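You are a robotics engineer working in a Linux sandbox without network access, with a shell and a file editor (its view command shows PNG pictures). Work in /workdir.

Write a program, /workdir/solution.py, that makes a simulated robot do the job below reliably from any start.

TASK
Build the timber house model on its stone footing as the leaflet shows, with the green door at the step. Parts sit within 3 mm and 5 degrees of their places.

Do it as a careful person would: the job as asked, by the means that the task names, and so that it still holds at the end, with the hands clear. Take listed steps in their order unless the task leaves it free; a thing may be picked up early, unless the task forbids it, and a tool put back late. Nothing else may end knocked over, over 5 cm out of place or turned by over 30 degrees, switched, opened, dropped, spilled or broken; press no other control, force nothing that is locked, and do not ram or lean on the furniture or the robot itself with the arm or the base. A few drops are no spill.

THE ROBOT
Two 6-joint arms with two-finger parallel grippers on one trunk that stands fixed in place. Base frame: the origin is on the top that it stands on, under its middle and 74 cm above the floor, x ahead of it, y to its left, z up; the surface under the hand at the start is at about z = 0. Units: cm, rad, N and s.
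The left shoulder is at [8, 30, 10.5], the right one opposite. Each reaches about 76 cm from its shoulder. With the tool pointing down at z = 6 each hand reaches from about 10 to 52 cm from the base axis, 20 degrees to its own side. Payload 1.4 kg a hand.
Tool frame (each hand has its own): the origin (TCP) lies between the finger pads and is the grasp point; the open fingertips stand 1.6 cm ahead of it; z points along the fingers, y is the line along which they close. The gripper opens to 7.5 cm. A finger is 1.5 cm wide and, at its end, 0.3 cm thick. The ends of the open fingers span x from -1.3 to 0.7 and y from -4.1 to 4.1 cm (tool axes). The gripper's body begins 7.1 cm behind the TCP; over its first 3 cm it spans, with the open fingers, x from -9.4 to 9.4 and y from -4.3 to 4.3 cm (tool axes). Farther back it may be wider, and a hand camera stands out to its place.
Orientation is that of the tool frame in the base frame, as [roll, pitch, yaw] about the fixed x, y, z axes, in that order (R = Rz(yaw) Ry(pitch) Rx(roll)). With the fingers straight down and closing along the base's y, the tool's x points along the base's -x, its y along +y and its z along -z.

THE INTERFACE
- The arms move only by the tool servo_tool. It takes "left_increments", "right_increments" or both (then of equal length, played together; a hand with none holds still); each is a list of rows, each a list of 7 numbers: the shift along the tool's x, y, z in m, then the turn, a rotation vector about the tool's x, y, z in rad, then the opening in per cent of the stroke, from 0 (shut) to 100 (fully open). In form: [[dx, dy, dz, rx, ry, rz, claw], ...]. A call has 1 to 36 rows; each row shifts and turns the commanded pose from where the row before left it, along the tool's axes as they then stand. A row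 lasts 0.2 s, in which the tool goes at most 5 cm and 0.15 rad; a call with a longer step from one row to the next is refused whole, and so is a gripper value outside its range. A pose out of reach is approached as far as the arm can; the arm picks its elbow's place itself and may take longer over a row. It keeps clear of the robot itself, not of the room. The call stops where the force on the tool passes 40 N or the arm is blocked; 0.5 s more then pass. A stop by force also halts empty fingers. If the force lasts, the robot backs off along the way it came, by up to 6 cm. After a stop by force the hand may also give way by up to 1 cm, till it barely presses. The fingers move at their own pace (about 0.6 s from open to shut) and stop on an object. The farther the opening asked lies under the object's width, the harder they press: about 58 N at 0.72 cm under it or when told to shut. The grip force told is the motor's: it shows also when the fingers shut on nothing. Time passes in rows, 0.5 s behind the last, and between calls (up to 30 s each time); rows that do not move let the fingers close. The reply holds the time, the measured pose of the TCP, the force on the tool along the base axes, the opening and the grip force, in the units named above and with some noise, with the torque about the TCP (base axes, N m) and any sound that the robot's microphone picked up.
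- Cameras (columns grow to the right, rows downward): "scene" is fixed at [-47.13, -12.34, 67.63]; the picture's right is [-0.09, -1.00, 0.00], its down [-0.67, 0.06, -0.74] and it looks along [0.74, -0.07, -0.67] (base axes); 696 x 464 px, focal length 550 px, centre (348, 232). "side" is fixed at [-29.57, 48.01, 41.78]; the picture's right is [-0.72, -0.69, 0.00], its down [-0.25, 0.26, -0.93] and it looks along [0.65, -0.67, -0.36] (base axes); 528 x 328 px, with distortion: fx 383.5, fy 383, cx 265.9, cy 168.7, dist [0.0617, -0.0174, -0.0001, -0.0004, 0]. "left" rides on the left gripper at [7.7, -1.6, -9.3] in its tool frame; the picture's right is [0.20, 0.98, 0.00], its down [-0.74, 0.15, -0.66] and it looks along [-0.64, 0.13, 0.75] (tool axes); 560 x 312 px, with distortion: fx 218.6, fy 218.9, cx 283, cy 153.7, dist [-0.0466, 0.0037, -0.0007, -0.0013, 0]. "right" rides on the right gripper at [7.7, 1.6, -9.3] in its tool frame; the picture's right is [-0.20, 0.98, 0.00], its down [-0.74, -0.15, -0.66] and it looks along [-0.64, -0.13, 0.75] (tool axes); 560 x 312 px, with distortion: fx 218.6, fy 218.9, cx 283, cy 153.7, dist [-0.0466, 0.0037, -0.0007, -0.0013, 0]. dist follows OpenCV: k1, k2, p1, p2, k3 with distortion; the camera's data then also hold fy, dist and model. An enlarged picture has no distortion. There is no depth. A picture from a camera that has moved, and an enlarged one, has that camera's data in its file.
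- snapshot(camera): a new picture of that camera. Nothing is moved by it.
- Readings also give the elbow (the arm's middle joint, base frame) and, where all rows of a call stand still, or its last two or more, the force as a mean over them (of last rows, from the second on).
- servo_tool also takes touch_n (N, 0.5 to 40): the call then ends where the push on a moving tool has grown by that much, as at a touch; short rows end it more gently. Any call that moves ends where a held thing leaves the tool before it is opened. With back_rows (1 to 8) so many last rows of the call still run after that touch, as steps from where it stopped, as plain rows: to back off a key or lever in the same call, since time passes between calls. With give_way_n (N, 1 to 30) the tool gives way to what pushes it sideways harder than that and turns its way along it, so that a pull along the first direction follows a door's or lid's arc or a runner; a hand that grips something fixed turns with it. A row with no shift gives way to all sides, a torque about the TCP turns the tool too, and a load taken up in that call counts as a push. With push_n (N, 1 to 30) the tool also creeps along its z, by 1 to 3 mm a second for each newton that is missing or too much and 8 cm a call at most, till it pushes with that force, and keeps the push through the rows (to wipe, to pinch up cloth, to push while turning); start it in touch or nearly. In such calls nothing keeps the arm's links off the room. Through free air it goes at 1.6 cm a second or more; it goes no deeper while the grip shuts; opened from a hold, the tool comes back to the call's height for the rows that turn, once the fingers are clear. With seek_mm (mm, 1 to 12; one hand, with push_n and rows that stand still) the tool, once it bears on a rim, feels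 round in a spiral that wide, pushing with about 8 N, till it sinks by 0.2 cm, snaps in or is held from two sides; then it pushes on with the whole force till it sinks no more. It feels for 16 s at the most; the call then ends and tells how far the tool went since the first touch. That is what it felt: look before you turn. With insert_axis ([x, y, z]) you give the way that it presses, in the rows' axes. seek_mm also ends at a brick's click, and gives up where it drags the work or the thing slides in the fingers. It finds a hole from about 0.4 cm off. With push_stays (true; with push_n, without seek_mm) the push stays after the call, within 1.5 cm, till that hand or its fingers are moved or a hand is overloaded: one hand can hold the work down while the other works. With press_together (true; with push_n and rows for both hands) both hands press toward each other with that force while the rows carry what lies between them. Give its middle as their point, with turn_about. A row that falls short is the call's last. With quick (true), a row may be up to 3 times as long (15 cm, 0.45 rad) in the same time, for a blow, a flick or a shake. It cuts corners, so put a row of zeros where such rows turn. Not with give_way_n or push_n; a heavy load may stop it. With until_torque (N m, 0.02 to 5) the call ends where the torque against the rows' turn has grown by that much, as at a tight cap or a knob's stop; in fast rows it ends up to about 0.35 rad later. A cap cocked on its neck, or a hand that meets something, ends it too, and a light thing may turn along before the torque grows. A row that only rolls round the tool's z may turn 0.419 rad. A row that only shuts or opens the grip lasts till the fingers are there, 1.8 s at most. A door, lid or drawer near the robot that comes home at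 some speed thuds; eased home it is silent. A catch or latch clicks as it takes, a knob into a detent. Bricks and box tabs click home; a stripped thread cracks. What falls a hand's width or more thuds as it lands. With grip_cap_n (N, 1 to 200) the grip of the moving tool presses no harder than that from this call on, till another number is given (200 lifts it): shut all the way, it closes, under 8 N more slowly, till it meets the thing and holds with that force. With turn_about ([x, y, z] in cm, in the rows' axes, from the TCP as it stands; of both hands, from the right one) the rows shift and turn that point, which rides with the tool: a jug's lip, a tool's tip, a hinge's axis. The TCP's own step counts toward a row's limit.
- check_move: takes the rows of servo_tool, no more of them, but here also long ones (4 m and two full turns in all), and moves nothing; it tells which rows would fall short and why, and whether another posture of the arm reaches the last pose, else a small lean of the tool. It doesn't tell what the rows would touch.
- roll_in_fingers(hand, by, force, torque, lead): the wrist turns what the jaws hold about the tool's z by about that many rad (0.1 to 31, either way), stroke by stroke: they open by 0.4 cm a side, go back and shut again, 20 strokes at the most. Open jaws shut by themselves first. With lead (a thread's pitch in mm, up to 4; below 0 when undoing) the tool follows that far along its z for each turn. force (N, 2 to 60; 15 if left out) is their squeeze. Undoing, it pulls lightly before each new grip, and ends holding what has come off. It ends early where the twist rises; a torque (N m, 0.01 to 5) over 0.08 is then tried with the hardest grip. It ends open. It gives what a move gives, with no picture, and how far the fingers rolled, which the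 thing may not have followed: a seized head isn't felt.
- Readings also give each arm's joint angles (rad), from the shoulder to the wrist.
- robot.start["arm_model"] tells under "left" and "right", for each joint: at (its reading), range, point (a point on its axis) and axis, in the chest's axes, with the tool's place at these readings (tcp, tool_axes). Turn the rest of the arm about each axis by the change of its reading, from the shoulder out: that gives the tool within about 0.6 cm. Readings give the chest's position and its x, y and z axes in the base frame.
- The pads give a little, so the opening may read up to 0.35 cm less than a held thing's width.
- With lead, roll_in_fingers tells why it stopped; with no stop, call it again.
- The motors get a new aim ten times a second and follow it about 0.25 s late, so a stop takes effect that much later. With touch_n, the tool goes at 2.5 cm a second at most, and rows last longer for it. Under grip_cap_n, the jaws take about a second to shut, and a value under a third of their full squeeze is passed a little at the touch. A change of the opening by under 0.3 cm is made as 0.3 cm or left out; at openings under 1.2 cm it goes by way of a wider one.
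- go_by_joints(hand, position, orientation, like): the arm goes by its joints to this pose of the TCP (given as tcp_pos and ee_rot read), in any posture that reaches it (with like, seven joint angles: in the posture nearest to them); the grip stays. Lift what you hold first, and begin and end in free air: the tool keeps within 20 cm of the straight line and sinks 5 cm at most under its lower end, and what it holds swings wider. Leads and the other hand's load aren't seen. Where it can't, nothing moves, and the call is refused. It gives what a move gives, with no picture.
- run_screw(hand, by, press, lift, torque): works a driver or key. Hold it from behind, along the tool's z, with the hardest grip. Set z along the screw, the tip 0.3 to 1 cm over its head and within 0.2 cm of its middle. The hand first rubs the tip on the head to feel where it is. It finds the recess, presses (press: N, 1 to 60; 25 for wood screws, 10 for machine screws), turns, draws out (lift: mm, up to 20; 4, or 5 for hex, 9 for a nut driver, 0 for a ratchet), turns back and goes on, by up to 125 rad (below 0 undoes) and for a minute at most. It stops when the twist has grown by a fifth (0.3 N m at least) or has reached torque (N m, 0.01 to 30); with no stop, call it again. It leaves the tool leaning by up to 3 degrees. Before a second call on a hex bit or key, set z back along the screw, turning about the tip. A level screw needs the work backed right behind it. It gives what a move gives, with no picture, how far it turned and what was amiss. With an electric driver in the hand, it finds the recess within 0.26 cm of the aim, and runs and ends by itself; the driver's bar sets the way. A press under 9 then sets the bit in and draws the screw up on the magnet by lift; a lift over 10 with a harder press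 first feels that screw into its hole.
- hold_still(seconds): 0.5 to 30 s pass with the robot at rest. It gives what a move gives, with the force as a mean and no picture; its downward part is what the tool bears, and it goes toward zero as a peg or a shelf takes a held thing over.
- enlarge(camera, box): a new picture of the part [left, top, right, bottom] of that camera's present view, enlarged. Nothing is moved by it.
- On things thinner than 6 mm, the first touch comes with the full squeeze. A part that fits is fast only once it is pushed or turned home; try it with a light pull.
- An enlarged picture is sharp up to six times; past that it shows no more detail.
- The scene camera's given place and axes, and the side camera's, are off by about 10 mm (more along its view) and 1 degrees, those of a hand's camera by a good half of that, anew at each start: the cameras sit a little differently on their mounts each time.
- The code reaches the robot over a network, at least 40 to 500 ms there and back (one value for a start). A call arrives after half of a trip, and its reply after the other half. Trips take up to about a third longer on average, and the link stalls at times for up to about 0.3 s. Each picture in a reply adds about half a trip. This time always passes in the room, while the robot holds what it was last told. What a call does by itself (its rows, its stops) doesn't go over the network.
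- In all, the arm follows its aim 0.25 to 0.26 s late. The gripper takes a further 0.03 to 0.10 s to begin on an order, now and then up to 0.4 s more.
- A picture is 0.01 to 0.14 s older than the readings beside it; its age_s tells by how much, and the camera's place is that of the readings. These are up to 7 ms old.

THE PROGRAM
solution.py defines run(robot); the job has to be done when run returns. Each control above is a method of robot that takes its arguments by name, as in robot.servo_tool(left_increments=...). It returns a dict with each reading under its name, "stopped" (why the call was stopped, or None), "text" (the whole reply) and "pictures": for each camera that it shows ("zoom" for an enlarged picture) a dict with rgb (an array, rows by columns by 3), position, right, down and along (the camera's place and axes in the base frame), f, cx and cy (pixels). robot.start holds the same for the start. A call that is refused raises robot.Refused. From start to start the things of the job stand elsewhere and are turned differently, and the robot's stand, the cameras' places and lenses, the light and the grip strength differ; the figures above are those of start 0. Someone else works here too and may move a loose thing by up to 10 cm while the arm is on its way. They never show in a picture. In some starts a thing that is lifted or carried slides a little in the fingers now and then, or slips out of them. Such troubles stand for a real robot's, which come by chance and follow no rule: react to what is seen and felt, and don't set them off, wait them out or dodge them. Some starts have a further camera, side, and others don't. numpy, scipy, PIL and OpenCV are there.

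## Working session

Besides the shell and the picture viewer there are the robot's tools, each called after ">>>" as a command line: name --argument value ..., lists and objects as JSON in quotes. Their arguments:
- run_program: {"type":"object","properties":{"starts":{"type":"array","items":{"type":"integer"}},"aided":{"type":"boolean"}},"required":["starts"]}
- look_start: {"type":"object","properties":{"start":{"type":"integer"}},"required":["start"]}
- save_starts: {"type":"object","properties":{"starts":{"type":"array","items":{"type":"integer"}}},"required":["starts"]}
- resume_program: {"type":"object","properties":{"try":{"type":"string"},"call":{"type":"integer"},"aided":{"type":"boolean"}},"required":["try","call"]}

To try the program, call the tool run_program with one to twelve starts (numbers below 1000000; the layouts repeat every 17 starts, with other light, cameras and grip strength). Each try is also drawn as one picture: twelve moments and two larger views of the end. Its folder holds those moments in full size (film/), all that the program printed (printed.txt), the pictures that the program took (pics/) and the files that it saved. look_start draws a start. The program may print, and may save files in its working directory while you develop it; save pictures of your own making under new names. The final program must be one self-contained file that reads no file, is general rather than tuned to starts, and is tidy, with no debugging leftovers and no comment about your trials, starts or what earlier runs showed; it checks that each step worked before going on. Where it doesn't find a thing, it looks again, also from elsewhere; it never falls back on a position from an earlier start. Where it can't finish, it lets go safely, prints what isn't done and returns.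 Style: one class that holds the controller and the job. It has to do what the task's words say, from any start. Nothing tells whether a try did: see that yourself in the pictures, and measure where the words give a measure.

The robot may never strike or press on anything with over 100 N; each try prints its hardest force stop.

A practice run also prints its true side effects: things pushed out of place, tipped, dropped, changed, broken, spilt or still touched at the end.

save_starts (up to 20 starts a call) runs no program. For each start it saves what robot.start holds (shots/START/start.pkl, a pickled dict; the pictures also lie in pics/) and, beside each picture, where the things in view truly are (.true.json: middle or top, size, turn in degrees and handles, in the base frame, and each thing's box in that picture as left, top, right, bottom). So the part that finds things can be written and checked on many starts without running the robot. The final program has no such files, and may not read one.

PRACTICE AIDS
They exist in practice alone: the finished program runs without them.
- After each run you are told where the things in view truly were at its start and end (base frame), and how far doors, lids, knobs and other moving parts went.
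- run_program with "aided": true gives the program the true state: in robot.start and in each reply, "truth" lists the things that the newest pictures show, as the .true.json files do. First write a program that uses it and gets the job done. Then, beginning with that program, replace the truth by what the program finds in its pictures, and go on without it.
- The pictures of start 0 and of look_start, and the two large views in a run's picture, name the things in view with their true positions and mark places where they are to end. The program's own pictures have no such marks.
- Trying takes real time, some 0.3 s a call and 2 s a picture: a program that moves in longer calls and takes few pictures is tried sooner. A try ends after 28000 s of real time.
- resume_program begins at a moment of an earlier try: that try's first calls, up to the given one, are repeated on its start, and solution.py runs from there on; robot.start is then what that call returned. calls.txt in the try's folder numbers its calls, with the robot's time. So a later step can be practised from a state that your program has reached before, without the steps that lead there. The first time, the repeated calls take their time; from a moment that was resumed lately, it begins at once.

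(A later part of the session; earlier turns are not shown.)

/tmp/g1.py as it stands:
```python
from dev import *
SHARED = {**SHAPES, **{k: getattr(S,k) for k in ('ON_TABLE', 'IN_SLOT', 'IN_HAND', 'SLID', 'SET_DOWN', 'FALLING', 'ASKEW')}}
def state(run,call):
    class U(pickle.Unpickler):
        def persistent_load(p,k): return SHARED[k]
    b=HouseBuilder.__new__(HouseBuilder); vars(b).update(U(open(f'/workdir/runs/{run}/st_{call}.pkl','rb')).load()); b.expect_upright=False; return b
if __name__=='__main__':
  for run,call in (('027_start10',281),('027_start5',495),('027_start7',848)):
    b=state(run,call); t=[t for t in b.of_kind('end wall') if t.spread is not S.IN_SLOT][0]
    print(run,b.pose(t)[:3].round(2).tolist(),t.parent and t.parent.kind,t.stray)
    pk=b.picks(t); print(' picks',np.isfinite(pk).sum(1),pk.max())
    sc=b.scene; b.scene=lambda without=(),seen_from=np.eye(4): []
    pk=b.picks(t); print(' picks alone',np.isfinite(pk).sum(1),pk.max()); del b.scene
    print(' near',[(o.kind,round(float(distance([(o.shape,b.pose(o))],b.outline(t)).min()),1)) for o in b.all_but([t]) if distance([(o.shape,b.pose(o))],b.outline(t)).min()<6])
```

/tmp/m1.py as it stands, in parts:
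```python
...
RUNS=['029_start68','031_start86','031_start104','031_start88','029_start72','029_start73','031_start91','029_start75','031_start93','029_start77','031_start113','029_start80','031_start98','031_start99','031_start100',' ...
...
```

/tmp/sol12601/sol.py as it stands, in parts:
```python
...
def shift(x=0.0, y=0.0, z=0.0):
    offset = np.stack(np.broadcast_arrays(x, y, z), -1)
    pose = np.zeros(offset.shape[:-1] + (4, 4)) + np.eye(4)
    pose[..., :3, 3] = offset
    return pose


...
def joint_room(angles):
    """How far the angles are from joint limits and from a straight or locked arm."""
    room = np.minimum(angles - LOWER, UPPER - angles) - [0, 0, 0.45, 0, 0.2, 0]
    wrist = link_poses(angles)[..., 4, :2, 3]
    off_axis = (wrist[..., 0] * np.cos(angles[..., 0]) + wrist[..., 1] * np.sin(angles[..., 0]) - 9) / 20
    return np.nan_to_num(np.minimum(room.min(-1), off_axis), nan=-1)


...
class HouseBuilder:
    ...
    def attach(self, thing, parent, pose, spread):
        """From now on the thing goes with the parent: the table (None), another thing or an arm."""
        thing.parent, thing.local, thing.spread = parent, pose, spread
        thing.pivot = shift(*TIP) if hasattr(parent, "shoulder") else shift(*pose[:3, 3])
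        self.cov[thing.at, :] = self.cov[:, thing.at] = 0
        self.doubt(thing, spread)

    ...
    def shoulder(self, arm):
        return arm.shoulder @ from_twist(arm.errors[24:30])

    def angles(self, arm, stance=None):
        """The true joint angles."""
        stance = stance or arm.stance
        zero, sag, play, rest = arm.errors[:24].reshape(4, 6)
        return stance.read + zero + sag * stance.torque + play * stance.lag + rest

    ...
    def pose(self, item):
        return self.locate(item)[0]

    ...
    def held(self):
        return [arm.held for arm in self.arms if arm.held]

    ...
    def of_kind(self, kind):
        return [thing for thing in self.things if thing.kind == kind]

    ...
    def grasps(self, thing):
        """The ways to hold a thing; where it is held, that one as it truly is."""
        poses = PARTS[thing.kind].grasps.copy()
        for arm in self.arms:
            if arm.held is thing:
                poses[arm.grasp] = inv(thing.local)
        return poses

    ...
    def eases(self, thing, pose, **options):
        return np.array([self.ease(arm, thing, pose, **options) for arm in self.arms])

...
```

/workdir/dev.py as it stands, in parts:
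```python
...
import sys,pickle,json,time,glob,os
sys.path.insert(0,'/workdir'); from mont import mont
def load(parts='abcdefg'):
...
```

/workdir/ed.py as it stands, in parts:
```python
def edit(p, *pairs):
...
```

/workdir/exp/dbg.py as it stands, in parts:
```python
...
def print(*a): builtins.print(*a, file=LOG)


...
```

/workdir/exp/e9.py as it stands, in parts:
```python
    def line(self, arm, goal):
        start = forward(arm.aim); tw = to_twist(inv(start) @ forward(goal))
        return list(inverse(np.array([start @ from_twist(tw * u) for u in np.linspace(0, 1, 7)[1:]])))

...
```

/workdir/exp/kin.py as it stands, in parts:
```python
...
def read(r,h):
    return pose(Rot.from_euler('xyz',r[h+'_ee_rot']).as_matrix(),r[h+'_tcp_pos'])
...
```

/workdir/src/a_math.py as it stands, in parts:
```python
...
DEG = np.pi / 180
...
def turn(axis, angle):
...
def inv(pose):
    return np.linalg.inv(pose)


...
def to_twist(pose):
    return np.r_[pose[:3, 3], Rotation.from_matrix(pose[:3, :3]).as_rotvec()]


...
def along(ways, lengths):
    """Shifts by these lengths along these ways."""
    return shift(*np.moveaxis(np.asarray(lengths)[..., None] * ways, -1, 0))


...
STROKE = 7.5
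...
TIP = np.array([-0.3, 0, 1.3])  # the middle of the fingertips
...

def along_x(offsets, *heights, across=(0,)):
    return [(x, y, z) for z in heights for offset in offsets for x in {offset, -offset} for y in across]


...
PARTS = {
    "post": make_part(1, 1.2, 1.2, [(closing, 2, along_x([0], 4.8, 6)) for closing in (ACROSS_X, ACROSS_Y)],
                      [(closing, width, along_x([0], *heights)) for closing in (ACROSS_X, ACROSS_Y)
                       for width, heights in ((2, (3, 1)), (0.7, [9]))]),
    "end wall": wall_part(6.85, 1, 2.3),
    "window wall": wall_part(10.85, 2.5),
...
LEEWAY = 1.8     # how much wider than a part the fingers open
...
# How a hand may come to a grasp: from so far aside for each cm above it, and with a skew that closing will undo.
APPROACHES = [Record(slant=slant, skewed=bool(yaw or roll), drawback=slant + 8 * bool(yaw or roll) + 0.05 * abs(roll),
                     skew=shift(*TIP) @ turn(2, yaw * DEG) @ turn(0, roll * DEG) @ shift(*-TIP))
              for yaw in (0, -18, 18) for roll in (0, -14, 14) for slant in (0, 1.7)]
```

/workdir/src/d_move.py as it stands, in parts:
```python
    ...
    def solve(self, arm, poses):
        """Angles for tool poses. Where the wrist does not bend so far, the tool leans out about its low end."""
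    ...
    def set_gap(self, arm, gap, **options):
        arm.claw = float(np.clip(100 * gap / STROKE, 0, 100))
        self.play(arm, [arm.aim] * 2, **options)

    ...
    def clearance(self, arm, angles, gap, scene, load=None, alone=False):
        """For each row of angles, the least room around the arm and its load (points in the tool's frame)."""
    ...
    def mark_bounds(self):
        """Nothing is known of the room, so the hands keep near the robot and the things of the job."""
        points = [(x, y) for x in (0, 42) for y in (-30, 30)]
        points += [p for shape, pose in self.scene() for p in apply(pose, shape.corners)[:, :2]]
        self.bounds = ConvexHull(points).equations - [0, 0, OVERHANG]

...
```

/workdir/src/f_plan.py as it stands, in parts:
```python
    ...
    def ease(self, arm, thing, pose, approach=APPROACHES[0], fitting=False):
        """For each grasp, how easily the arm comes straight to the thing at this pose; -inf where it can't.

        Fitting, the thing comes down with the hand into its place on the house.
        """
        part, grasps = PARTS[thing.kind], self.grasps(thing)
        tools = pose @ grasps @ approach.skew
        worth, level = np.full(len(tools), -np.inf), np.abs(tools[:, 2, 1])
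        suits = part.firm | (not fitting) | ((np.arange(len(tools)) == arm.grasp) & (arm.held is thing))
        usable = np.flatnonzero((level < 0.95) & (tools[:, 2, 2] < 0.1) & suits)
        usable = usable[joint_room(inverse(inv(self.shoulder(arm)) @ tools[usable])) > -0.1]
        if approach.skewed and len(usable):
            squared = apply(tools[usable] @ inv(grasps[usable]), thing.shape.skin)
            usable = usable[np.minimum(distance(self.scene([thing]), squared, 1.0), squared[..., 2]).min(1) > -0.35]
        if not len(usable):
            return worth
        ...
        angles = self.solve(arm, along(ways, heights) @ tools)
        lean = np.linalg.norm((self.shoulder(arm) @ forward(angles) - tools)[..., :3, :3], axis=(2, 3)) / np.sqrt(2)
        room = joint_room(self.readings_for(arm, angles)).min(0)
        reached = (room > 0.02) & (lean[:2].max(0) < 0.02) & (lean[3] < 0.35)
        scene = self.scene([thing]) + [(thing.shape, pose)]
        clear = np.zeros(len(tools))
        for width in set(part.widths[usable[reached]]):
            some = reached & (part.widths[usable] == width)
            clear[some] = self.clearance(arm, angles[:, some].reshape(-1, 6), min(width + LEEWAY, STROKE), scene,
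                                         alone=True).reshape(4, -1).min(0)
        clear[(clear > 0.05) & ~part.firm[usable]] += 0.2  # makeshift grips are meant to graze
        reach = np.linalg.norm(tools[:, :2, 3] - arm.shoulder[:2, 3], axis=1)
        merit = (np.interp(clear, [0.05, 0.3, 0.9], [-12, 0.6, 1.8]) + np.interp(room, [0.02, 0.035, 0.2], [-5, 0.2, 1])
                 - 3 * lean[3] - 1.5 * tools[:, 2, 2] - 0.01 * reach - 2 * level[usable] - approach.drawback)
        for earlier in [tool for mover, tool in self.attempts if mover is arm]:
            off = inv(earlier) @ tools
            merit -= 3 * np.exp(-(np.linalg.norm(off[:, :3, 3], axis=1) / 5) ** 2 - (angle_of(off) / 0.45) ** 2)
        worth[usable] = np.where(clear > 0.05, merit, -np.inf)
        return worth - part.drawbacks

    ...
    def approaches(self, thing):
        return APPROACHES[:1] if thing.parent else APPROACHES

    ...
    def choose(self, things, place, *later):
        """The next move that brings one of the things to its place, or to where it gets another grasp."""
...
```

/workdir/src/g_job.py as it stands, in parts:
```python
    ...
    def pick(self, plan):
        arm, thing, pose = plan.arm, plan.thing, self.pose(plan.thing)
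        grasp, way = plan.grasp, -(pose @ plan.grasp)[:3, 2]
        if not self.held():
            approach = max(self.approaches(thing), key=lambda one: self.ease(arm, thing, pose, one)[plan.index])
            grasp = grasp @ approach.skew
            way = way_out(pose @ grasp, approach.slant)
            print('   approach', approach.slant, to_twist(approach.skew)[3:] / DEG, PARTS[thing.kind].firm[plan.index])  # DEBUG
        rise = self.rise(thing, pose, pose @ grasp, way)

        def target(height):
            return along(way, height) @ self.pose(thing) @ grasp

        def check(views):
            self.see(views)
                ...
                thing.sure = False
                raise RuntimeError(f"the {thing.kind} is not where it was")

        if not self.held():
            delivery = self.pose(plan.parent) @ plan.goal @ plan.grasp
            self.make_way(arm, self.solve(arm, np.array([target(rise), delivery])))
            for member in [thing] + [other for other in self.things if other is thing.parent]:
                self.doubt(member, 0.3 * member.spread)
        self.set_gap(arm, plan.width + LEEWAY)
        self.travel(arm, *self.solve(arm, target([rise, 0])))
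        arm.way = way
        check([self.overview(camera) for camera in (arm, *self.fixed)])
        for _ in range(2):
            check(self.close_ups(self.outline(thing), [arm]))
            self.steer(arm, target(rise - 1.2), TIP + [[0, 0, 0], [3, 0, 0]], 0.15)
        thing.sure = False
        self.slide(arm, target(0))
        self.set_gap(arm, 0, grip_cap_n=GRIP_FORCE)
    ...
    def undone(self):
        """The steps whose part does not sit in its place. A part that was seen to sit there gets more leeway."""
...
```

```bash
cd /workdir; python3 - <<'E'
import sys; sys.path.insert(0,'/workdir')
from ed import edit
edit('/workdir/src/a_math.py',
(("APPROACHES = [Record(","XXXX"[:0]),"""APPROACHES = [Record(slant=slant, skewed=bool(yaw or roll), skew=turn(2, yaw * DEG) @ turn(1, roll * DEG),
                     drawback=slant + 5 * bool(yaw or roll) + 0.1 * abs(yaw) + 0.2 * abs(roll))
              for yaw, roll in [*itertools.product((0, -15, 15), (0, -14, 14)), (-25, 0), (25, 0)]
              for slant in (0, 1.7)]
"""),
("""def along_x(offsets""","""def skewed(tools, skew):
    \"\"\"The tools turned about their fingertips; the skew's z is up, and its x runs under the closing line.\"\"\"
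    pivots = along(tools[..., :3, :] @ [*TIP, 1], 1) @ turn(2, np.arctan2(tools[..., 1, 1], tools[..., 0, 1]))
    return pivots @ skew @ inv(pivots) @ tools


def along_x(offsets"""))
edit('/workdir/src/f_plan.py',
("        tools = pose @ grasps @ approach.skew\n","        tools = skewed(pose @ grasps, approach.skew) if approach.skewed else pose @ grasps\n"))
edit('/workdir/src/g_job.py',
("            grasp = grasp @ approach.skew\n","            grasp = inv(pose) @ skewed(pose @ grasp, approach.skew)\n"))
E
tail -8 src/a_math.py
cat > /tmp/m3.py <<'E'
import sys; sys.path.insert(0,'/tmp')
from m1 import *
def all_cases():
    out=[]
    for run in RUNS:
        log=open(f'/workdir/runs/{run}/log.txt').read(); seen=set()
        for m in re.finditer(r'=== call (\d+)[^\n]*\nPLAN (\d+) ([a-z ]+) pick (\w+) (\S+) \[([^\]]*)\] ([^\n]*)',log):
            if m[2] in seen: continue
            seen.add(m[2]); out.append((run,int(m[1]),m[3],m[4],float(m[5]),m[7].strip()))
    return out
def one3(c):
    b=state(c[0],c[1]); steps=b.undone(); things=[t for t in b.of_kind(steps[0][0]) if t.step is None]; t0=time.time()
    try: p=b.choose(things,*[pl for k,pl in steps if k==things[0].kind])
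    except RuntimeError: return c,None
    ap=max(b.approaches(p.thing),key=lambda one:b.ease(p.arm,p.thing,b.pose(p.thing),one)[p.index]) if p.worth<5 else APPROACHES[0]
    return c,(p.arm.name,round(float(p.worth),1),'direct' if p.parent else 'handover' if p.taker else 'stop',(to_twist(ap.skew)[3:]/DEG).round(),bool(PARTS[p.thing.kind].firm[p.index]),round(time.time()-t0,1))
if __name__=='__main__':
    res=mp.Pool(2).map(one3,all_cases(),1); print(len(res),sorted({int(r.split('start')[1])%17 for r in RUNS}))
    for c,r in res:
        if r is None or abs(r[1]-c[4])>0.6 or r[2]!='direct' or r[3].any() or not r[4]: print(c,r)
E
time timeout 560 ./py /tmp/m3.py
```

```text
TOUCH_FORCE = 14  # ends a move down
DETOUR = 12  # what a change of grasp costs, against the ease of grasps
INDIRECT = 4  # the most that a move with such a change is worth
# How a hand may come to a grasp: from so far aside for each cm above it, and with a skew that closing will undo.
APPROACHES = [Record(slant=slant, skewed=bool(yaw or roll), skew=turn(2, yaw * DEG) @ turn(1, roll * DEG),
                     drawback=slant + 5 * bool(yaw or roll) + 0.1 * abs(yaw) + 0.2 * abs(roll))
              for yaw, roll in [*itertools.product((0, -15, 15), (0, -14, 14)), (-25, 0), (25, 0)]
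              for slant in (0, 1.7)]
253 [0, 1, 2, 3, 4, 5, 6, 7, 8, 9, 11, 12, 13, 14, 15, 16]
('029_start68', 112, 'post', 'right', 8.0, 'direct') ('right', 4.0, 'direct', array([0., 0., 0.]), True, 7.6)
('029_start68', 156, 'post', 'right', 7.7, 'direct') ('right', 4.1, 'direct', array([0., 0., 0.]), True, 5.5)
('029_start68', 204, 'post', 'right', 6.0, 'direct') ('right', 2.8, 'direct', array([0., 0., 0.]), True, 3.9)
('029_start68', 257, 'post', 'left', -0.9, '[16.  4. 22.] HANDOVER') ('left', 0.0, 'handover', array([0., 0., 0.]), False, 8.9)
('029_start68', 386, 'end wall', 'right', 7.5, 'direct') ('left', 6.8, 'direct', array([0., 0., 0.]), True, 3.5)
('029_start68', 773, 'gable', 'right', 7.4, 'direct') ('right', 5.5, 'direct', array([0., 0., 0.]), True, 0.2)
('029_start68', 873, 'roof', 'right', -3.0, '[ 42. -30.   0.]') ('right', -3.0, 'stop', array([0., 0., 0.]), True, 6.1)
('031_start86', 100, 'post', 'left', 7.9, 'direct') ('left', 7.0, 'direct', array([0., 0., 0.]), True, 2.0)
('031_start86', 543, 'plate', 'left', 7.6, 'direct') ('left', 6.9, 'direct', array([0., 0., 0.]), True, 1.4)
('031_start104', 123, 'post', 'left', 8.0, 'direct') ('left', 4.1, 'direct', array([0., 0., 0.]), True, 5.5)
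('031_start104', 176, 'post', 'left', 7.7, 'direct') ('left', 4.4, 'direct', array([0., 0., 0.]), True, 4.9)
('031_start104', 227, 'post', 'left', 7.8, 'direct') ('left', 5.2, 'direct', array([0., 0., 0.]), True, 1.1)
('029_start72', 103, 'post', 'left', 7.9, 'direct') ('left', 7.1, 'direct', array([0., 0., 0.]), True, 1.9)
('029_start72', 207, 'post', 'left', 8.0, 'direct') ('left', 7.3, 'direct', array([0., 0., 0.]), True, 0.9)
('029_start72', 311, 'post', 'left', -2.2, '[21.  7.  1.]') ('left', -0.8, 'stop', array([0., 0., 0.]), True, 8.0)
('029_start73', 546, 'plate', 'left', 7.8, 'direct') ('right', 4.8, 'direct', array([0., 0., 0.]), True, 4.8)
('031_start91', 155, 'post', 'left', 7.7, 'direct') ('left', 7.0, 'direct', array([0., 0., 0.]), True, 1.4)
('031_start91', 553, 'plate', 'left', 6.9, 'direct') ('right', 5.5, 'direct', array([0., 0., 0.]), True, 3.1)
('031_start93', 251, 'post', 'left', 3.9, '[26. 34.  0.]') ('left', 3.9, 'stop', array([0., 0., 0.]), True, 10.1)
('031_start93', 682, 'gable', 'left', 7.4, 'direct') ('left', 6.7, 'direct', array([0., 0., 0.]), True, 0.6)
('029_start77', 104, 'post', 'left', 8.0, 'direct') ('left', 7.1, 'direct', array([0., 0., 0.]), True, 2.3)
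('029_start77', 150, 'post', 'left', 7.1, 'direct') ('left', 5.9, 'direct', array([0., 0., 0.]), True, 1.7)
('029_start77', 209, 'post', 'left', 7.9, 'direct') ('left', 7.2, 'direct', array([0., 0., 0.]), True, 1.2)
('029_start77', 257, 'post', 'left', 3.4, '[26. 28.  0.]') ('left', 3.4, 'stop', array([0., 0., 0.]), True, 13.4)
('031_start113', 112, 'post', 'left', 7.2, 'direct') ('left', 4.5, 'direct', array([0., 0., 0.]), True, 8.7)
('031_start113', 155, 'post', 'left', 7.1, 'direct') ('left', 5.1, 'direct', array([0., 0., 0.]), True, 4.8)
('031_start113', 198, 'post', 'left', 8.0, 'direct') ('left', 5.8, 'direct', array([0., 0., 0.]), True, 4.8)
('031_start113', 246, 'post', 'left', 1.2, '[24.  9.  0.]') ('left', 1.2, 'stop', array([0., 0., 0.]), True, 17.0)
('031_start113', 612, 'plate', 'left', 6.7, 'direct') ('left', 5.5, 'direct', array([0., 0., 0.]), True, 2.0)
('031_start113', 868, 'roof', 'right', 1.5, '[ 20. -14.   0.]') ('right', 1.5, 'stop', array([0., 0., 0.]), True, 10.4)
('031_start98', 570, 'plate', 'left', 6.8, 'direct') ('left', 5.5, 'direct', array([0., 0., 0.]), True, 1.7)
('031_start99', 352, 'end wall', 'right', 7.6, 'direct') ('left', 6.8, 'direct', array([0., 0., 0.]), True, 3.8)
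('031_start99', 772, 'roof', 'right', -3.3, '[ 42. -37.   0.]') ('right', -3.2, 'direct', array([ 0.,  0., 15.]), True, 8.2)
('031_start100', 196, 'post', 'right', 7.2, 'direct') ('right', 6.0, 'direct', array([0., 0., 0.]), True, 2.2)
('029_start69', 102, 'post', 'left', 7.9, 'direct') ('left', 7.0, 'direct', array([0., 0., 0.]), True, 2.5)
('029_start69', 548, 'plate', 'left', 7.6, 'direct') ('left', 6.9, 'direct', array([0., 0., 0.]), True, 1.7)
real	3m29.824s
user	6m46.527s
sys	0m3.038s
```

```bash
cd /workdir; grep -n "=== call" runs/035_start116/log.txt | sed -n '/9[0-9][0-9] /p' | head -5; cat > /tmp/s2.py <<'E'
import sys; sys.path.insert(0,'/tmp')
from m3 import *
for c in (980,1000,1038): print(one3(('035_start116',c)))
E
./py /tmp/s2.py; time timeout 500 ./py /tmp/m2.py 2 "post,plate,gable"
```

```text
100:=== call 519 clock 934 cpu 75
116:=== call 556 clock 984 cpu 83
307:=== call 919 clock 1531 cpu 197
320:=== call 937 clock 1562 cpu 199
334:=== call 968 clock 1596 cpu 205
(('035_start116', 980), ('right', -6.4, 'direct', array([ 0.,  0., 15.]), True, 11.9))
(('035_start116', 1000), ('right', -6.4, 'direct', array([ 0.,  0., 15.]), True, 12.1))
(('035_start116', 1038), ('right', -7.3, 'stop', array([ 0.,  0., 15.]), True, 11.7))
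post 160 fail 1 poor 0 time 1.1
plate 76 fail 0 poor 0 time 0.4
gable 76 fail 1 poor 0 time 1.5
('031_start104', 176, 'post') 0 [15. 34.] [('post', 1.7), ('post', 1.9)] 0.5 [0 0] 4.8
('031_start99', 625, 'gable') 0 [ 41. -20.] [('footing', 0.2), ('leaflet', 2.7), ('end wall', 4.1), ('door wall', 4.9), ('post', 3.7), ('post', 3.2)] 0.2 [0 0] 5.1
real	2m47.219s
user	5m26.756s
sys	0m0.869s
```

```bash
cd /workdir; cat > /tmp/s3.py <<'E'
import sys; sys.path.insert(0,'/tmp')
from m1 import *
for run,call in (('035_start116',980),('031_start99',772)):
    b=state(run,call); t=b.of_kind('roof')[0]; P=b.pose(t); print(P[:2,3],np.arctan2(P[1,0],P[0,0])/DEG, b.shoulder(b.arms[1])[:3,3], b.arms[1].errors[:6])
    for dx in (-2,-1,0,1,2,3,4):
        b.attach(t,None,shift(dx)@P,ON_TABLE*.1); b.mark_bounds(); row=[]
        for ap in APPROACHES:
            w=b.ease(b.arms[1],t,b.pose(t),ap)
            if np.isfinite(w).any():
                i=w.argmax(); T=skewed(b.pose(t)@b.grasps(t)[i],ap.skew); row.append((ap.slant,(to_twist(ap.skew)[4:]/DEG).round().tolist(),int(np.isfinite(w).sum()),round(float(w.max()+ap.drawback),1),round(float(T[2,2]),2),round(float(joint_room(b.solve(b.arms[1],T))),2)))
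        print(dx,row)
E
./py /tmp/s3.py; grep -h "roof middle" -o -r /dev/null; for n in 14 31 48 65 82 99 116; do ls -d runs/*_start$n 2>/dev/null; done | tr '\n' ' '
```

```text
[ 65.35 -29.65] -49.36283688259909 [  6.07 -29.94  10.31] [ 0.   -0.    0.01  0.05 -0.02 -0.02]
-2 [(0, [0.0, 15.0], 12, 2.3, -0.79, 0.52), (1.7, [0.0, 15.0], 14, 0.5, -0.79, 0.38), (0, [0.0, 25.0], 10, -2.3, -0.87, 0.46)]
-1 [(0, [0.0, 15.0], 6, 2.2, -0.79, 0.42), (1.7, [0.0, 15.0], 8, 0.5, -0.79, 0.26), (0, [0.0, 25.0], 9, -2.8, -0.87, 0.35)]
0 [(0, [0.0, 15.0], 3, 2.0, -0.79, 0.44), (1.7, [0.0, 15.0], 5, 0.3, -0.79, 0.3), (0, [0.0, 25.0], 7, -4.4, -0.79, 0.45)]
1 [(0, [0.0, 15.0], 1, -4.6, -0.79, 0.33), (1.7, [0.0, 15.0], 1, -0.0, -0.79, 0.15), (0, [0.0, 25.0], 5, -4.6, -0.79, 0.48)]
2 [(0, [0.0, 25.0], 4, -4.9, -0.79, 0.38)]
3 [(0, [0.0, 25.0], 3, -6.3, -0.71, 0.47)]
4 [(0, [0.0, 15.0], 1, -3.4, -0.5, 0.51)]
[ 66.27 -30.27] -49.75095576980646 [  6.98 -30.03  10.28] [-0.01  0.    0.    0.05 -0.02 -0.02]
-2 [(0, [0.0, 15.0], 12, 2.2, -0.79, 0.52), (1.7, [0.0, 15.0], 14, 0.5, -0.79, 0.39), (0, [0.0, 25.0], 10, -2.3, -0.87, 0.46)]
-1 [(0, [0.0, 15.0], 8, 2.2, -0.79, 0.42), (1.7, [0.0, 15.0], 10, 0.5, -0.79, 0.26), (0, [0.0, 25.0], 9, -2.8, -0.87, 0.35)]
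0 [(0, [0.0, 15.0], 5, 2.2, -0.71, 0.49), (1.7, [0.0, 15.0], 6, 0.3, -0.71, 0.49), (0, [0.0, 25.0], 7, -4.4, -0.79, 0.45)]
1 [(0, [0.0, 15.0], 1, 1.4, -0.79, 0.33), (1.7, [0.0, 15.0], 1, -0.0, -0.79, 0.15), (0, [0.0, 25.0], 5, -4.6, -0.79, 0.48)]
2 [(0, [0.0, 25.0], 4, -4.8, -0.79, 0.38)]
3 [(0, [0.0, 15.0], 2, 1.3, -0.61, 0.32), (0, [0.0, 25.0], 3, -6.3, -0.71, 0.47)]
4 [(0, [0.0, 15.0], 1, -3.4, -0.5, 0.51)]
runs/018_start14 runs/022_start14 runs/030_start14 runs/010_start31 runs/013_start31 runs/014_start48 runs/029_start82 runs/031_start99 runs/032_start116 runs/035_start116 
```

```bash
cd /workdir; python3 - <<'E'
import sys; sys.path.insert(0,'/workdir')
from ed import edit
edit('/workdir/src/a_math.py',
(("APPROACHES = [Record(",""),"""APPROACHES = [Record(slant=slant, skewed=bool(yaw or roll), skew=turn(2, yaw * DEG) @ turn(1, roll * DEG),
                     leeway=LEEWAY + 0.08 * max(abs(yaw) - 15, 0),
                     drawback=slant + 5 * bool(yaw or roll) + 0.1 * abs(yaw) + 0.2 * abs(roll))
              for yaw, roll in [*itertools.product((0, -15, 15), (0, -14, 14)), (-25, 0), (25, 0), (-35, 0), (35, 0)]
              for slant in (0, 1.7)]
"""))
edit('/workdir/src/f_plan.py',
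("""            clear[some] = self.clearance(arm, angles[:, some].reshape(-1, 6), min(width + LEEWAY, STROKE), scene,
                                         alone=True).reshape(4, -1).min(0)
""","""            gap = min(width + approach.leeway, STROKE)
            around = self.clearance(arm, angles[:, some].reshape(-1, 6), gap, scene, alone=True)
            clear[some] = around.reshape(4, -1).min(0)
"""))
edit('/workdir/src/g_job.py',
("        grasp, way = plan.grasp, -(pose @ plan.grasp)[:3, 2]\n","        approach, grasp, way = APPROACHES[0], plan.grasp, -(pose @ plan.grasp)[:3, 2]\n"),
("        self.set_gap(arm, plan.width + LEEWAY)\n        self.travel","        self.set_gap(arm, plan.width + approach.leeway)\n        self.travel"))
E
./py /tmp/s3.py
```

```text
[ 65.35 -29.65] -49.36283688259909 [  6.07 -29.94  10.31] [ 0.   -0.    0.01  0.05 -0.02 -0.02]
-2 [(0, [0.0, 15.0], 12, 2.3, -0.79, 0.52), (1.7, [0.0, 15.0], 14, 0.5, -0.79, 0.38), (0, [0.0, 25.0], 19, 2.4, -0.79, 0.51), (1.7, [0.0, 25.0], 22, -5.3, -0.87, 0.31), (0, [0.0, 35.0], 11, 2.3, -0.87, 0.53), (1.7, [0.0, 35.0], 1, -10.5, -0.92, 0.09)]
-1 [(0, [0.0, 15.0], 6, 2.2, -0.79, 0.42), (1.7, [0.0, 15.0], 8, 0.5, -0.79, 0.26), (0, [0.0, 25.0], 18, 2.3, -0.79, 0.41), (1.7, [0.0, 25.0], 20, -5.5, -0.87, 0.35), (0, [0.0, 35.0], 10, 2.2, -0.87, 0.43)]
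0 [(0, [0.0, 15.0], 3, 2.0, -0.79, 0.44), (1.7, [0.0, 15.0], 5, 0.3, -0.79, 0.3), (0, [0.0, 25.0], 15, 2.1, -0.79, 0.45), (1.7, [0.0, 25.0], 17, -5.5, -0.87, 0.22), (0, [0.0, 35.0], 9, 2.1, -0.79, 0.39)]
1 [(0, [0.0, 15.0], 1, -4.6, -0.79, 0.33), (1.7, [0.0, 15.0], 1, -0.0, -0.79, 0.15), (0, [0.0, 25.0], 9, 2.0, -0.79, 0.48), (1.7, [0.0, 25.0], 11, -5.7, -0.61, 0.79), (0, [0.0, 35.0], 7, 2.0, -0.79, 0.44)]
2 [(0, [0.0, 25.0], 8, 1.7, -0.79, 0.38), (1.7, [0.0, 25.0], 10, -5.8, -0.61, 0.72), (0, [0.0, 35.0], 6, 1.8, -0.79, 0.48)]
3 [(0, [0.0, 25.0], 6, 1.4, -0.71, 0.47), (1.7, [0.0, 25.0], 7, -5.9, -0.71, 0.32), (0, [0.0, 35.0], 4, 1.6, -0.79, 0.37)]
4 [(0, [0.0, 15.0], 1, -3.4, -0.5, 0.51), (0, [0.0, 25.0], 2, -1.8, -0.61, 0.4), (1.7, [0.0, 25.0], 2, -6.3, -0.61, 0.19), (0, [0.0, 35.0], 3, -6.2, -0.71, 0.48)]
[ 66.27 -30.27] -49.75095576980646 [  6.98 -30.03  10.28] [-0.01  0.    0.    0.05 -0.02 -0.02]
-2 [(0, [0.0, 15.0], 12, 2.2, -0.79, 0.52), (1.7, [0.0, 15.0], 14, 0.5, -0.79, 0.39), (0, [0.0, 25.0], 19, 2.3, -0.79, 0.51), (1.7, [0.0, 25.0], 22, -5.3, -0.87, 0.31), (0, [0.0, 35.0], 11, 2.2, -0.87, 0.53), (1.7, [0.0, 35.0], 1, -10.5, -0.92, 0.09)]
-1 [(0, [0.0, 15.0], 8, 2.2, -0.79, 0.42), (1.7, [0.0, 15.0], 10, 0.5, -0.79, 0.26), (0, [0.0, 25.0], 18, 2.3, -0.79, 0.41), (1.7, [0.0, 25.0], 20, -5.5, -0.87, 0.35), (0, [0.0, 35.0], 10, 2.2, -0.87, 0.43)]
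0 [(0, [0.0, 15.0], 5, 2.2, -0.71, 0.49), (1.7, [0.0, 15.0], 6, 0.3, -0.71, 0.49), (0, [0.0, 25.0], 15, 2.1, -0.79, 0.45), (1.7, [0.0, 25.0], 17, -5.5, -0.87, 0.22), (0, [0.0, 35.0], 9, 2.1, -0.79, 0.39)]
1 [(0, [0.0, 15.0], 1, 1.4, -0.79, 0.33), (1.7, [0.0, 15.0], 1, -0.0, -0.79, 0.15), (0, [0.0, 25.0], 10, 1.9, -0.79, 0.48), (1.7, [0.0, 25.0], 12, -5.8, -0.61, 0.79), (0, [0.0, 35.0], 7, 2.0, -0.79, 0.44)]
2 [(0, [0.0, 25.0], 9, 1.7, -0.79, 0.38), (1.7, [0.0, 25.0], 11, -5.8, -0.61, 0.72), (0, [0.0, 35.0], 6, 1.8, -0.79, 0.48)]
3 [(0, [0.0, 15.0], 2, 1.3, -0.61, 0.32), (0, [0.0, 25.0], 6, 1.4, -0.71, 0.47), (1.7, [0.0, 25.0], 6, -5.9, -0.71, 0.32), (0, [0.0, 35.0], 4, 1.6, -0.79, 0.37)]
4 [(0, [0.0, 15.0], 1, -3.4, -0.5, 0.51), (0, [0.0, 25.0], 2, -1.8, -0.61, 0.4), (1.7, [0.0, 25.0], 3, -6.0, -0.61, 0.4), (0, [0.0, 35.0], 3, -6.2, -0.71, 0.48)]
```

```bash
cd /workdir; cat > exp/skew.py <<'E'


for _a in APPROACHES:
    if _a.skewed: _a.drawback = _a.slant - 2.5


class Scenario(Dev):
    def picks(s, thing):
        if any(h is thing for h in s.held()) or thing.parent: return Dev.picks(s, thing)
        return np.max([s.eases(thing, s.pose(thing), approach=a) for a in s.approaches(thing)], axis=0)

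    def approaches(s, thing):
        if thing.parent or s.troubles > 1: return Dev.approaches(s, thing)
        R = np.random.default_rng(len(s.undone()) + int(abs(s.things[0].local[0, 3])) * 100)
        if thing.kind == 'roof': return [APPROACHES[k] for k in (0, 22, 24)]
        return [APPROACHES[0]] + [APPROACHES[k] for k in 2 * R.permutation([1, 2, 4, 5, 7, 8, 11, 12])[:3]]
E
./mk skew
```

```text
(no output)
```

>>> run_program --starts '[14,5]'

```text
start 14: the program ran to its end; ended at 2292 s after 1235 calls; force stops 0; side effects: none; picture: runs/036_start14/film.png
truly, at the start (base frame, cm): stone footing middle [30.2, -13.0, 1.3], turned -36.0 degrees; corner post middle [12.1, -19.0, 4.9], turned -56.0 degrees; corner post middle [2.4, -9.2, 4.9], turned 13.0 degrees; corner post middle [1.1, -17.6, 4.9], turned -6.0 degrees; corner post middle [-2.0, -12.1, 4.9], turned 65.0 degrees; window wall middle [11.9, 4.6, 3.9], turned 38.0 degrees; end wall middle [15.4, 0.3, 3.9], turned 38.0 degrees; end wall middle [8.5, 8.9, 3.9], turned 38.0 degrees; door wall middle [5.1, 13.2, 3.9], turned 38.0 degrees; wall plate middle [26.5, -46.3, 0.5], turned -10.0 degrees; wall plate middle [29.3, -34.2, 0.5], turned -34.0 degrees; gable middle [42.9, -22.4, 2.3], turned -58.0 degrees; gable middle [48.7, -28.7, 2.3], turned -48.0 degrees; ridge beam middle [42.9, -36.8, 2.6], turned -45.0 degrees; roof middle [66.8, -29.8, 3.2], turned -49.0 degrees; house leaflet middle [48.7, 0.1, 13.3], turned -47.0 degrees
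truly, at the end (base frame, cm): stone footing middle [30.2, -13.0, 1.3], turned -36.0 degrees; corner post middle [27.7, -6.3, 5.7], turned -126.0 degrees; corner post middle [32.7, -19.8, 5.7], turned 54.0 degrees; corner post middle [37.4, -13.3, 5.7], turned 143.0 degrees; corner post middle [23.0, -12.7, 5.7], turned -36.0 degrees; window wall middle [32.6, -9.7, 5.3], turned 144.0 degrees; end wall middle [35.1, -16.6, 5.3], turned 54.0 degrees; end wall middle [25.4, -9.5, 5.3], turned 54.0 degrees; door wall middle [27.9, -16.3, 5.3], turned -36.0 degrees; wall plate middle [27.9, -16.3, 9.1], turned -36.0 degrees; wall plate middle [32.6, -9.8, 9.1], turned 144.0 degrees; gable middle [25.3, -9.5, 11.9], turned -36.0 degrees; gable middle [35.0, -16.5, 11.9], turned -36.0 degrees; ridge beam middle [30.2, -13.0, 15.0], turned 144.0 degrees; roof middle [30.2, -13.0, 13.0], turned -36.0 degrees; chimney middle [56.3, -46.5, 1.5], turned -78.0 degrees
cover
    if s.total > 14: raise KeyError('too many troubles')
                     ^^^^^^^^^^^^^^^^^^^^^^^^^^^^^^^^^^^
KeyError: 'too many troubles'

KeyError: 'too many troubles' END troubles 15 call 1235 clock 2292 cpu 368

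start 5: the program ran to its end; ended at 1014 s after 406 calls; force stops 0; side effects: none; picture: runs/036_start5/film.png
truly, at the start (base frame, cm): stone footing middle [35.6, 12.7, 1.3], turned -93.0 degrees; corner post middle [20.6, 30.3, 4.9], turned -70.0 degrees; corner post middle [35.2, 26.2, 4.9], turned 18.0 degrees; corner post middle [26.2, 39.1, 4.9], turned -106.0 degrees; corner post middle [27.9, 56.0, 4.9], turned 17.0 degrees; window wall middle [37.8, 41.6, 3.9], turned -8.0 degrees; end wall middle [37.1, 36.1, 3.9], turned -8.0 degrees; end wall middle [38.5, 47.0, 3.9], turned -8.0 degrees; door wall middle [39.3, 52.5, 3.9], turned -8.0 degrees; wall plate middle [20.1, 5.9, 0.5], turned -93.0 degrees; wall plate middle [24.7, -8.0, 0.5], turned -90.0 degrees; gable middle [38.8, -1.6, 2.3], turned -99.0 degrees; gable middle [40.5, -6.5, 2.3], turned -90.0 degrees; ridge beam middle [28.8, -9.8, 2.6], turned -84.0 degrees; roof middle [48.9, -20.4, 3.2], turned -102.0 degrees; chimney middle [28.4, -22.3, 1.5], turned -79.0 degrees
truly, at the end (base frame, cm): stone footing middle [35.6, 12.7, 1.3], turned -93.0 degrees; corner post middle [20.6, 30.4, 4.9], turned -71.0 degrees; corner post middle [35.2, 26.2, 4.9], turned 18.0 degrees; corner post middle [26.2, 38.9, 4.9], turned -108.0 degrees; corner post middle [27.9, 56.0, 4.9], turned 17.0 degrees; window wall middle [37.8, 41.6, 3.9], turned -8.0 degrees; end wall middle [37.1, 36.1, 3.9], turned -8.0 degrees; end wall middle [38.5, 47.0, 3.9], turned -8.0 degrees; door wall middle [39.3, 52.5, 3.9], turned -8.0 degrees; wall plate middle [20.1, 5.9, 0.5], turned -93.0 degrees; wall plate middle [24.7, -8.0, 0.5], turned -90.0 degrees; gable middle [38.8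, -1.6, 2.3], turned -99.0 degrees; gable middle [40.5, -6.5, 2.3], turned -90.0 degrees; ridge beam middle [28.8, -9.8, 2.6], turned -84.0 degrees; roof middle [48.9, -20.4, 3.2], turned -102.0 degrees; chimney middle [28.4, -22.3, 1.5], turned -79.0 degrees
Not in place: post, post, post, post, window wall, end wall, end wall, door wall, plate, plate, gable, gable, ridge beam, roof, chimney END troubles 10 call 406 clock 1014 cpu 351
```

```bash
cd /workdir; for r in 036_start14 036_start5; do echo == $r; grep -E "^PLAN.*pick|approach|picked|doubt|TROUBLE" runs/$r/log.txt | cut -c1-110 | awk '/^PLAN/{printf "\n%s %s %s|", $3,$4,$5; next} {printf "%s |", $0}' | sed 's/   */ /g' | cut -c1-200; done
```

```text
== 036_start14

post pick right| approach 0 [ 0. 0. 35.] True | picked -0.02 2.66 [0. 0. 1.] |TROUBLE the post is not gripped |
post pick right| approach 0 [ 0. 0. 35.] True | picked -0.08 2.66 [0. 0. 1.] |TROUBLE the post is not gripped |
post pick right| approach 0 [ 0. 0. -25.] True | picked -0.22 1.94 [0. 0. 1.] |
post pick right| approach 0 [ 0. 0. -35.] True | picked -0.03 2.68 [0. 0. 1.] |TROUBLE the post is not gripped |
post pick right| approach 0 [ 0. 0. -35.] True | picked -0.24 2.66 [0. 0. 1.] |TROUBLE the post is not gripped |
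post pick right| approach 0 [ 0. 0. 25.] True | picked -0.24 1.96 [0. 0. 1.] |
post pick right| approach 0 [ 0. 14. 0.] True | picked -0.13 1.94 [-0.11 -0.22 0.97] |
post pick right| approach 0 [0. 0. 0.] True | picked -0.06 1.94 [0. 0. 1.] |
window wall pick| approach 0 [0. 0. 0.] True | picked -0.19 0.53 [0. 0. 1.] |
end wall pick| approach 0 [0. 0. 0.] True | picked -0.09 0.53 [0. 0. 1.] |
end wall pick| approach 0 [0. 0. 0.] True | picked -0.06 0.53 [0. 0. 1.] |
door wall pick| approach 0 [0. 0. 0.] True | picked -0.26 0.53 [0. 0. 1.] |
plate pick right| approach 0 [0. 0. 0.] True | picked -0.14 1.91 [0. 0. 1.] |
plate pick right| approach 0 [ 0. 0. -35.] True | picked -0.05 1.94 [0. 0. 1.] |
gable pick right| approach 0 [ 0. 0. -35.] True | picked -0.32 0.75 [0. 0. 1.] |
gable pick right| approach 0 [ -1.83 -13.92 -14.93] True | picked -0.25 0.75 [ 0.11 -0.22 0.97] |
ridge beam pick| approach 0 [ 0. -14. 0.] True | picked -0.01 1.14 [-0.17 -0.17 0.97] |
roof pick right| approach 0 [ 0. 0. 35.] True |TROUBLE the roof is not where it was |
roof pick right| approach 0 [ 0. 0. 35.] True | picked 0.14 1.76 [0. 0. 1.] | doubt [('roof', 57, 0.61)] |TROUBLE the roof has slid in the fingers |
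roof pick right| approach 0 [ 0. 0. 35.] True | picked -0.2 1.76 [0. 0. 1.] |
chimney pick right| approach 0 [ 0. 0. -35.] True | picked -0.47 2.97 [0. 0. 1.] |TROUBLE the chimney is not gripped |
chimney pick right| approach 0 [ 0. 0. -35.] True | picked 0.01 2.97 [0. 0. 1.] |TROUBLE the chimney is not gripped |
chimney pick right| approach 0 [ 0. 0. 35.] True | picked -0.8 2.95 [0. 0. 1.] |TROUBLE the chimney is not gripped |
chimney pick right| approach 0 [ 0. 0. 35.] True | picked -0.23 2.95 [0. 0. 1.] |TROUBLE the chimney is not gripped |
chimney pick right| approach 0 [ 0. 0. 35.] True | picked -0.2 2.95 [0. 0. 1.] |TROUBLE the chimney is not gripped |
chimney pick right| approach 0 [ 0. 0. 35.] True | picked -0.13 2.95 [0. 0. 1.] |TROUBLE the chimney is not gripped |
chimney pick right| approach 0 [ 0. 0. 35.] True | picked -0.04 2.95 [0. 0. 1.] |TROUBLE the chimney is not gripped |
chimney pick right| approach 0 [ 0. 0. 35.] True | picked -0.63 2.95 [0. 0. 1.] |TROUBLE the chimney is not gripped |
chimney pick right| approach 0 [ 0. 0. 35.] True | picked -0.15 2.95 [0. 0. 1.] |TROUBLE the chimney is not gripped |
== 036_start5

post pick left| approach 0 [ 0. 0. -35.] True | picked -0.17 2.67 [0. 0. 1.] |TROUBLE the post is not gripped |
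post pick left| approach 0 [ 0. 0. -35.] True | picked -0.21 2.67 [0. 0. 1.] |TROUBLE the post is not gripped |
post pick left| approach 0 [ 0. 0. -35.] True | picked -0.39 2.67 [0. 0. 1.] |TROUBLE the post is not gripped |
post pick left| approach 0 [ 0. 0. -35.] True | picked -0.34 2.67 [0. 0. 1.] |TROUBLE the post is not gripped |
post pick left| approach 0 [ 0. 0. -35.] True | picked -0.11 2.67 [0. 0. 1.] |TROUBLE the post is not gripped |
post pick left| approach 0 [ 0. 0. -35.] True | picked -0.04 2.67 [0. 0. 1.] |TROUBLE the post is not gripped |
post pick left| approach 0 [ 0. 0. -35.] True | picked -0.07 2.67 [0. 0. 1.] |TROUBLE the post is not gripped |
post pick left| approach 0 [ 0. 0. -35.] True | picked -0.29 2.67 [0. 0. 1.] |TROUBLE the post is not gripped |
post pick left| approach 0 [ 0. 0. 35.] True | picked -0.26 2.67 [0. 0. 1.] |TROUBLE the post is not gripped |
post pick left| approach 0 [ 0. 0. -35.] True | picked -0.2 2.67 [0. 0. 1.] |TROUBLE the post is not gripped |
```

```bash
cd /workdir; python3 - <<'E'
import sys; sys.path.insert(0,'/workdir')
from ed import edit
edit('/workdir/src/a_math.py',
(", (-25, 0), (25, 0), (-35, 0), (35, 0)]",", (-24, 0), (24, 0)]"),
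("0.08 * max(abs(yaw) - 15, 0)","0.09 * max(abs(yaw) - 15, 0)"))
edit('/workdir/src/f_plan.py',
("            off = inv(earlier) @ tools\n","            off = inv(earlier) @ pose @ grasps[usable]\n"))
E
./py /tmp/s3.py | cut -c1-200 | head -8; sed -n '/    def ease(/,/    def eases/p' src/f_plan.py; awk '/PLAN 2 roof pick/{s=1} s' runs/036_start14/log.txt | head -60 | cut -c1-150
```

```text
[ 65.35 -29.65] -49.36283688259909 [  6.07 -29.94  10.31] [ 0.   -0.    0.01  0.05 -0.02 -0.02]
-2 [(0, [0.0, 15.0], 12, 2.3, -0.79, 0.52), (1.7, [0.0, 15.0], 14, 0.5, -0.79, 0.38), (0, [0.0, 24.0], 19, 2.5, -0.79, 0.5), (1.7, [0.0, 24.0], 22, -2.4, -0.87, 0.3)]
-1 [(0, [0.0, 15.0], 6, 2.2, -0.79, 0.42), (1.7, [0.0, 15.0], 8, 0.5, -0.79, 0.26), (0, [0.0, 24.0], 18, 2.3, -0.79, 0.4), (1.7, [0.0, 24.0], 20, -2.6, -0.87, 0.34)]
0 [(0, [0.0, 15.0], 3, 2.0, -0.79, 0.44), (1.7, [0.0, 15.0], 5, 0.3, -0.79, 0.3), (0, [0.0, 24.0], 15, 2.2, -0.79, 0.44), (1.7, [0.0, 24.0], 17, -2.6, -0.87, 0.2)]
1 [(0, [0.0, 15.0], 1, -4.6, -0.79, 0.33), (1.7, [0.0, 15.0], 1, -0.0, -0.79, 0.15), (0, [0.0, 24.0], 9, 2.2, -0.71, 0.52), (1.7, [0.0, 24.0], 11, -2.9, -0.61, 0.78)]
2 [(0, [0.0, 24.0], 5, 2.1, -0.71, 0.42), (1.7, [0.0, 24.0], 7, -2.9, -0.71, 0.42)]
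3 [(0, [0.0, 24.0], 6, 1.0, -0.61, 0.49), (1.7, [0.0, 24.0], 7, -3.0, -0.71, 0.3)]
4 [(0, [0.0, 15.0], 1, -3.4, -0.5, 0.51), (0, [0.0, 24.0], 2, 1.0, -0.61, 0.38), (1.7, [0.0, 24.0], 2, -6.6, -0.61, 0.17)]
    def ease(self, arm, thing, pose, approach=APPROACHES[0], fitting=False):
        """For each grasp, how easily the arm comes straight to the thing at this pose; -inf where it can't.

        Fitting, the thing comes down with the hand into its place on the house.
        """
        part, grasps = PARTS[thing.kind], self.grasps(thing)
        tools = skewed(pose @ grasps, approach.skew) if approach.skewed else pose @ grasps
        worth, level = np.full(len(tools), -np.inf), np.abs(tools[:, 2, 1])
        suits = part.firm | (not fitting) | ((np.arange(len(tools)) == arm.grasp) & (arm.held is thing))
        usable = np.flatnonzero((level < 0.95) & (tools[:, 2, 2] < 0.1) & suits)
        usable = usable[joint_room(inverse(inv(self.shoulder(arm)) @ tools[usable])) > -0.1]
        if approach.skewed and len(usable):
            squared = apply(tools[usable] @ inv(grasps[usable]), thing.shape.skin)
            usable = usable[np.minimum(distance(self.scene([thing]), squared, 1.0), squared[..., 2]).min(1) > -0.35]
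        if not len(usable):
            return worth
        tools = tools[usable]
        ways = UP if fitting else way_out(tools, approach.slant)
        top = np.maximum(self.rise(thing, pose, tools, ways), fitting * (part.passes + HOVER))
        heights = np.linspace(0, 1, 4)[:, None] * top
        heights[1] = part.enters + 0.4 if fitting else 1.5
        angles = self.solve(arm, along(ways, heights) @ tools)
        lean = np.linalg.norm((self.shoulder(arm) @ forward(angles) - tools)[..., :3, :3], axis=(2, 3)) / np.sqrt(2)
        room = joint_room(self.readings_for(arm, angles)).min(0)
        reached = (room > 0.02) & (lean[:2].max(0) < 0.02) & (lean[3] < 0.35)
        scene = self.scene([thing]) + [(thing.shape, pose)]
        clear = np.zeros(len(tools))
        for width in set(part.widths[usable[reached]]):
            some = reached & (part.widths[usable] == width)
            gap = min(width + approach.leeway, STROKE)
            around = self.clearance(arm, angles[:, some].reshape(-1, 6), gap, scene, alone=True)
            clear[some] = around.reshape(4, -1).min(0)
        clear[(clear > 0.05) & ~part.firm[usable]] += 0.2  # makeshift grips are meant to graze
        reach = np.linalg.norm(tools[:, :2, 3] - arm.shoulder[:2, 3], axis=1)
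        merit = (np.interp(clear, [0.05, 0.3, 0.9], [-12, 0.6, 1.8]) + np.interp(room, [0.02, 0.035, 0.2], [-5, 0.2, 1])
                 - 3 * lean[3] - 1.5 * tools[:, 2, 2] - 0.01 * reach - 2 * level[usable] - approach.drawback)
        for earlier in [tool for mover, tool in self.attempts if mover is arm]:
            off = inv(earlier) @ pose @ grasps[usable]
            merit -= 3 * np.exp(-(np.linalg.norm(off[:, :3, 3], axis=1) / 5) ** 2 - (angle_of(off) / 0.45) ** 2)
        worth[usable] = np.where(clear > 0.05, merit, -np.inf)
        return worth - part.drawbacks

    def eases(self, thing, pose, **options):
PLAN 2 roof pick right 6.5 [ 66.  -29.8  -0. ] direct 
   approach 0 [ 0.  0. 35.] True
      [d166 c878] 
   hover 9.4 0.56
      [d167 c879] 
   hover 10.5 0.17
TROUBLE the roof is not where it was
=== call 880 clock 1648 cpu 308
REVIEW roof [ 66.1 -29.9  -0. ]
      [d168] 
   study roof 2 19.1 0.95
   -> True [ 66.1 -29.8  -0. ] [-0. -0.  1.]
PLAN 2 roof pick right 6.0 [ 66.1 -29.8  -0. ] direct 
   approach 0 [ 0.  0. 35.] True
      [d169 c896] 
   hover 14.5 0.93
      [d170 c897] 
   hover 14.9 0.78
      steered 0.16 [ 0.  7.  0.  2. -1.  4.]
      [d171 c899] 
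   hover 10.7 0.93
      steered 0.14 [ 0.  8. -2.  1. -2.  4.]
   picked 0.14 1.76 [0. 0. 1.]
      [d172 c905] 
=== call 905 clock 1685 cpu 311
PLAN 2 roof place right 2.0 [ 65.4 -29.1   3.1] direct 
      [d173 c911] 
   doubt [('roof', 57, 0.61)]
      [d174] 
   follow 9.1 (np.float64(34.5), array([-0.76, -0.01,  0.62, -0.  ,  0.  ,  0.  ]))
      [d175 c915] 
   misfit [ 0.88  9.14 13.77] 69.3 0.95 [-0.4  0.9  0.1]
TROUBLE the roof has slid in the fingers
=== call 916 clock 1715 cpu 321
PLAN 2 roof place right -3.4 [ 30.2 -13.4  18.9] [ 45. -33.   0.] 
      [d176 c924] 
      [d177 c928] 
   misfit [0.52 2.74 0.5 ] 78.0 0.95 [-0.6  0.3 -0.5]
      steered 0.28 [ 2. -0.  1.  8.  2.  5.]
      [d178 c935] 
   misfit [0.26 0.2  0.36] 55.7 0.95 [-0.4 -0.1  0.3]
      [d179 c940] 
   misfit [ 0.05 -0.    0.2 ] 55.8 0.92 [-0.1 -0.2  2.7]
      [d180 c947] 
   released [-0.02 -0.02  0.    0.    0.   -0.  ] 71.8 0.93
=== call 947 clock 1764 cpu 328
PLAN 2 roof pick right 6.8 [ 45.1 -33.3   0. ] direct 
   approach 0 [ 0.  0. 35.] True
      [d181 c955] 
   hover 18.5 0.99
      [d182 c956] 
   hover 14.6 0.97
      steered 0.09 [ 0. 10. -4.  4.  2. -1.]
      [d183 c958] 
   hover 13.3 0.98
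      steered 0.13 [ 2.  1.  5. -2.  3.  5.]
   picked -0.2 1.76 [0. 0. 1.]
      [d184 c965] 
=== call 965 clock 1798 cpu 331
PLAN 2 roof place right 1.1 [ 44.9 -36.    3. ] direct 
```

```bash
cd /workdir; ./mk; cp -r src /tmp/src_v9
```

```text
(no output)
```

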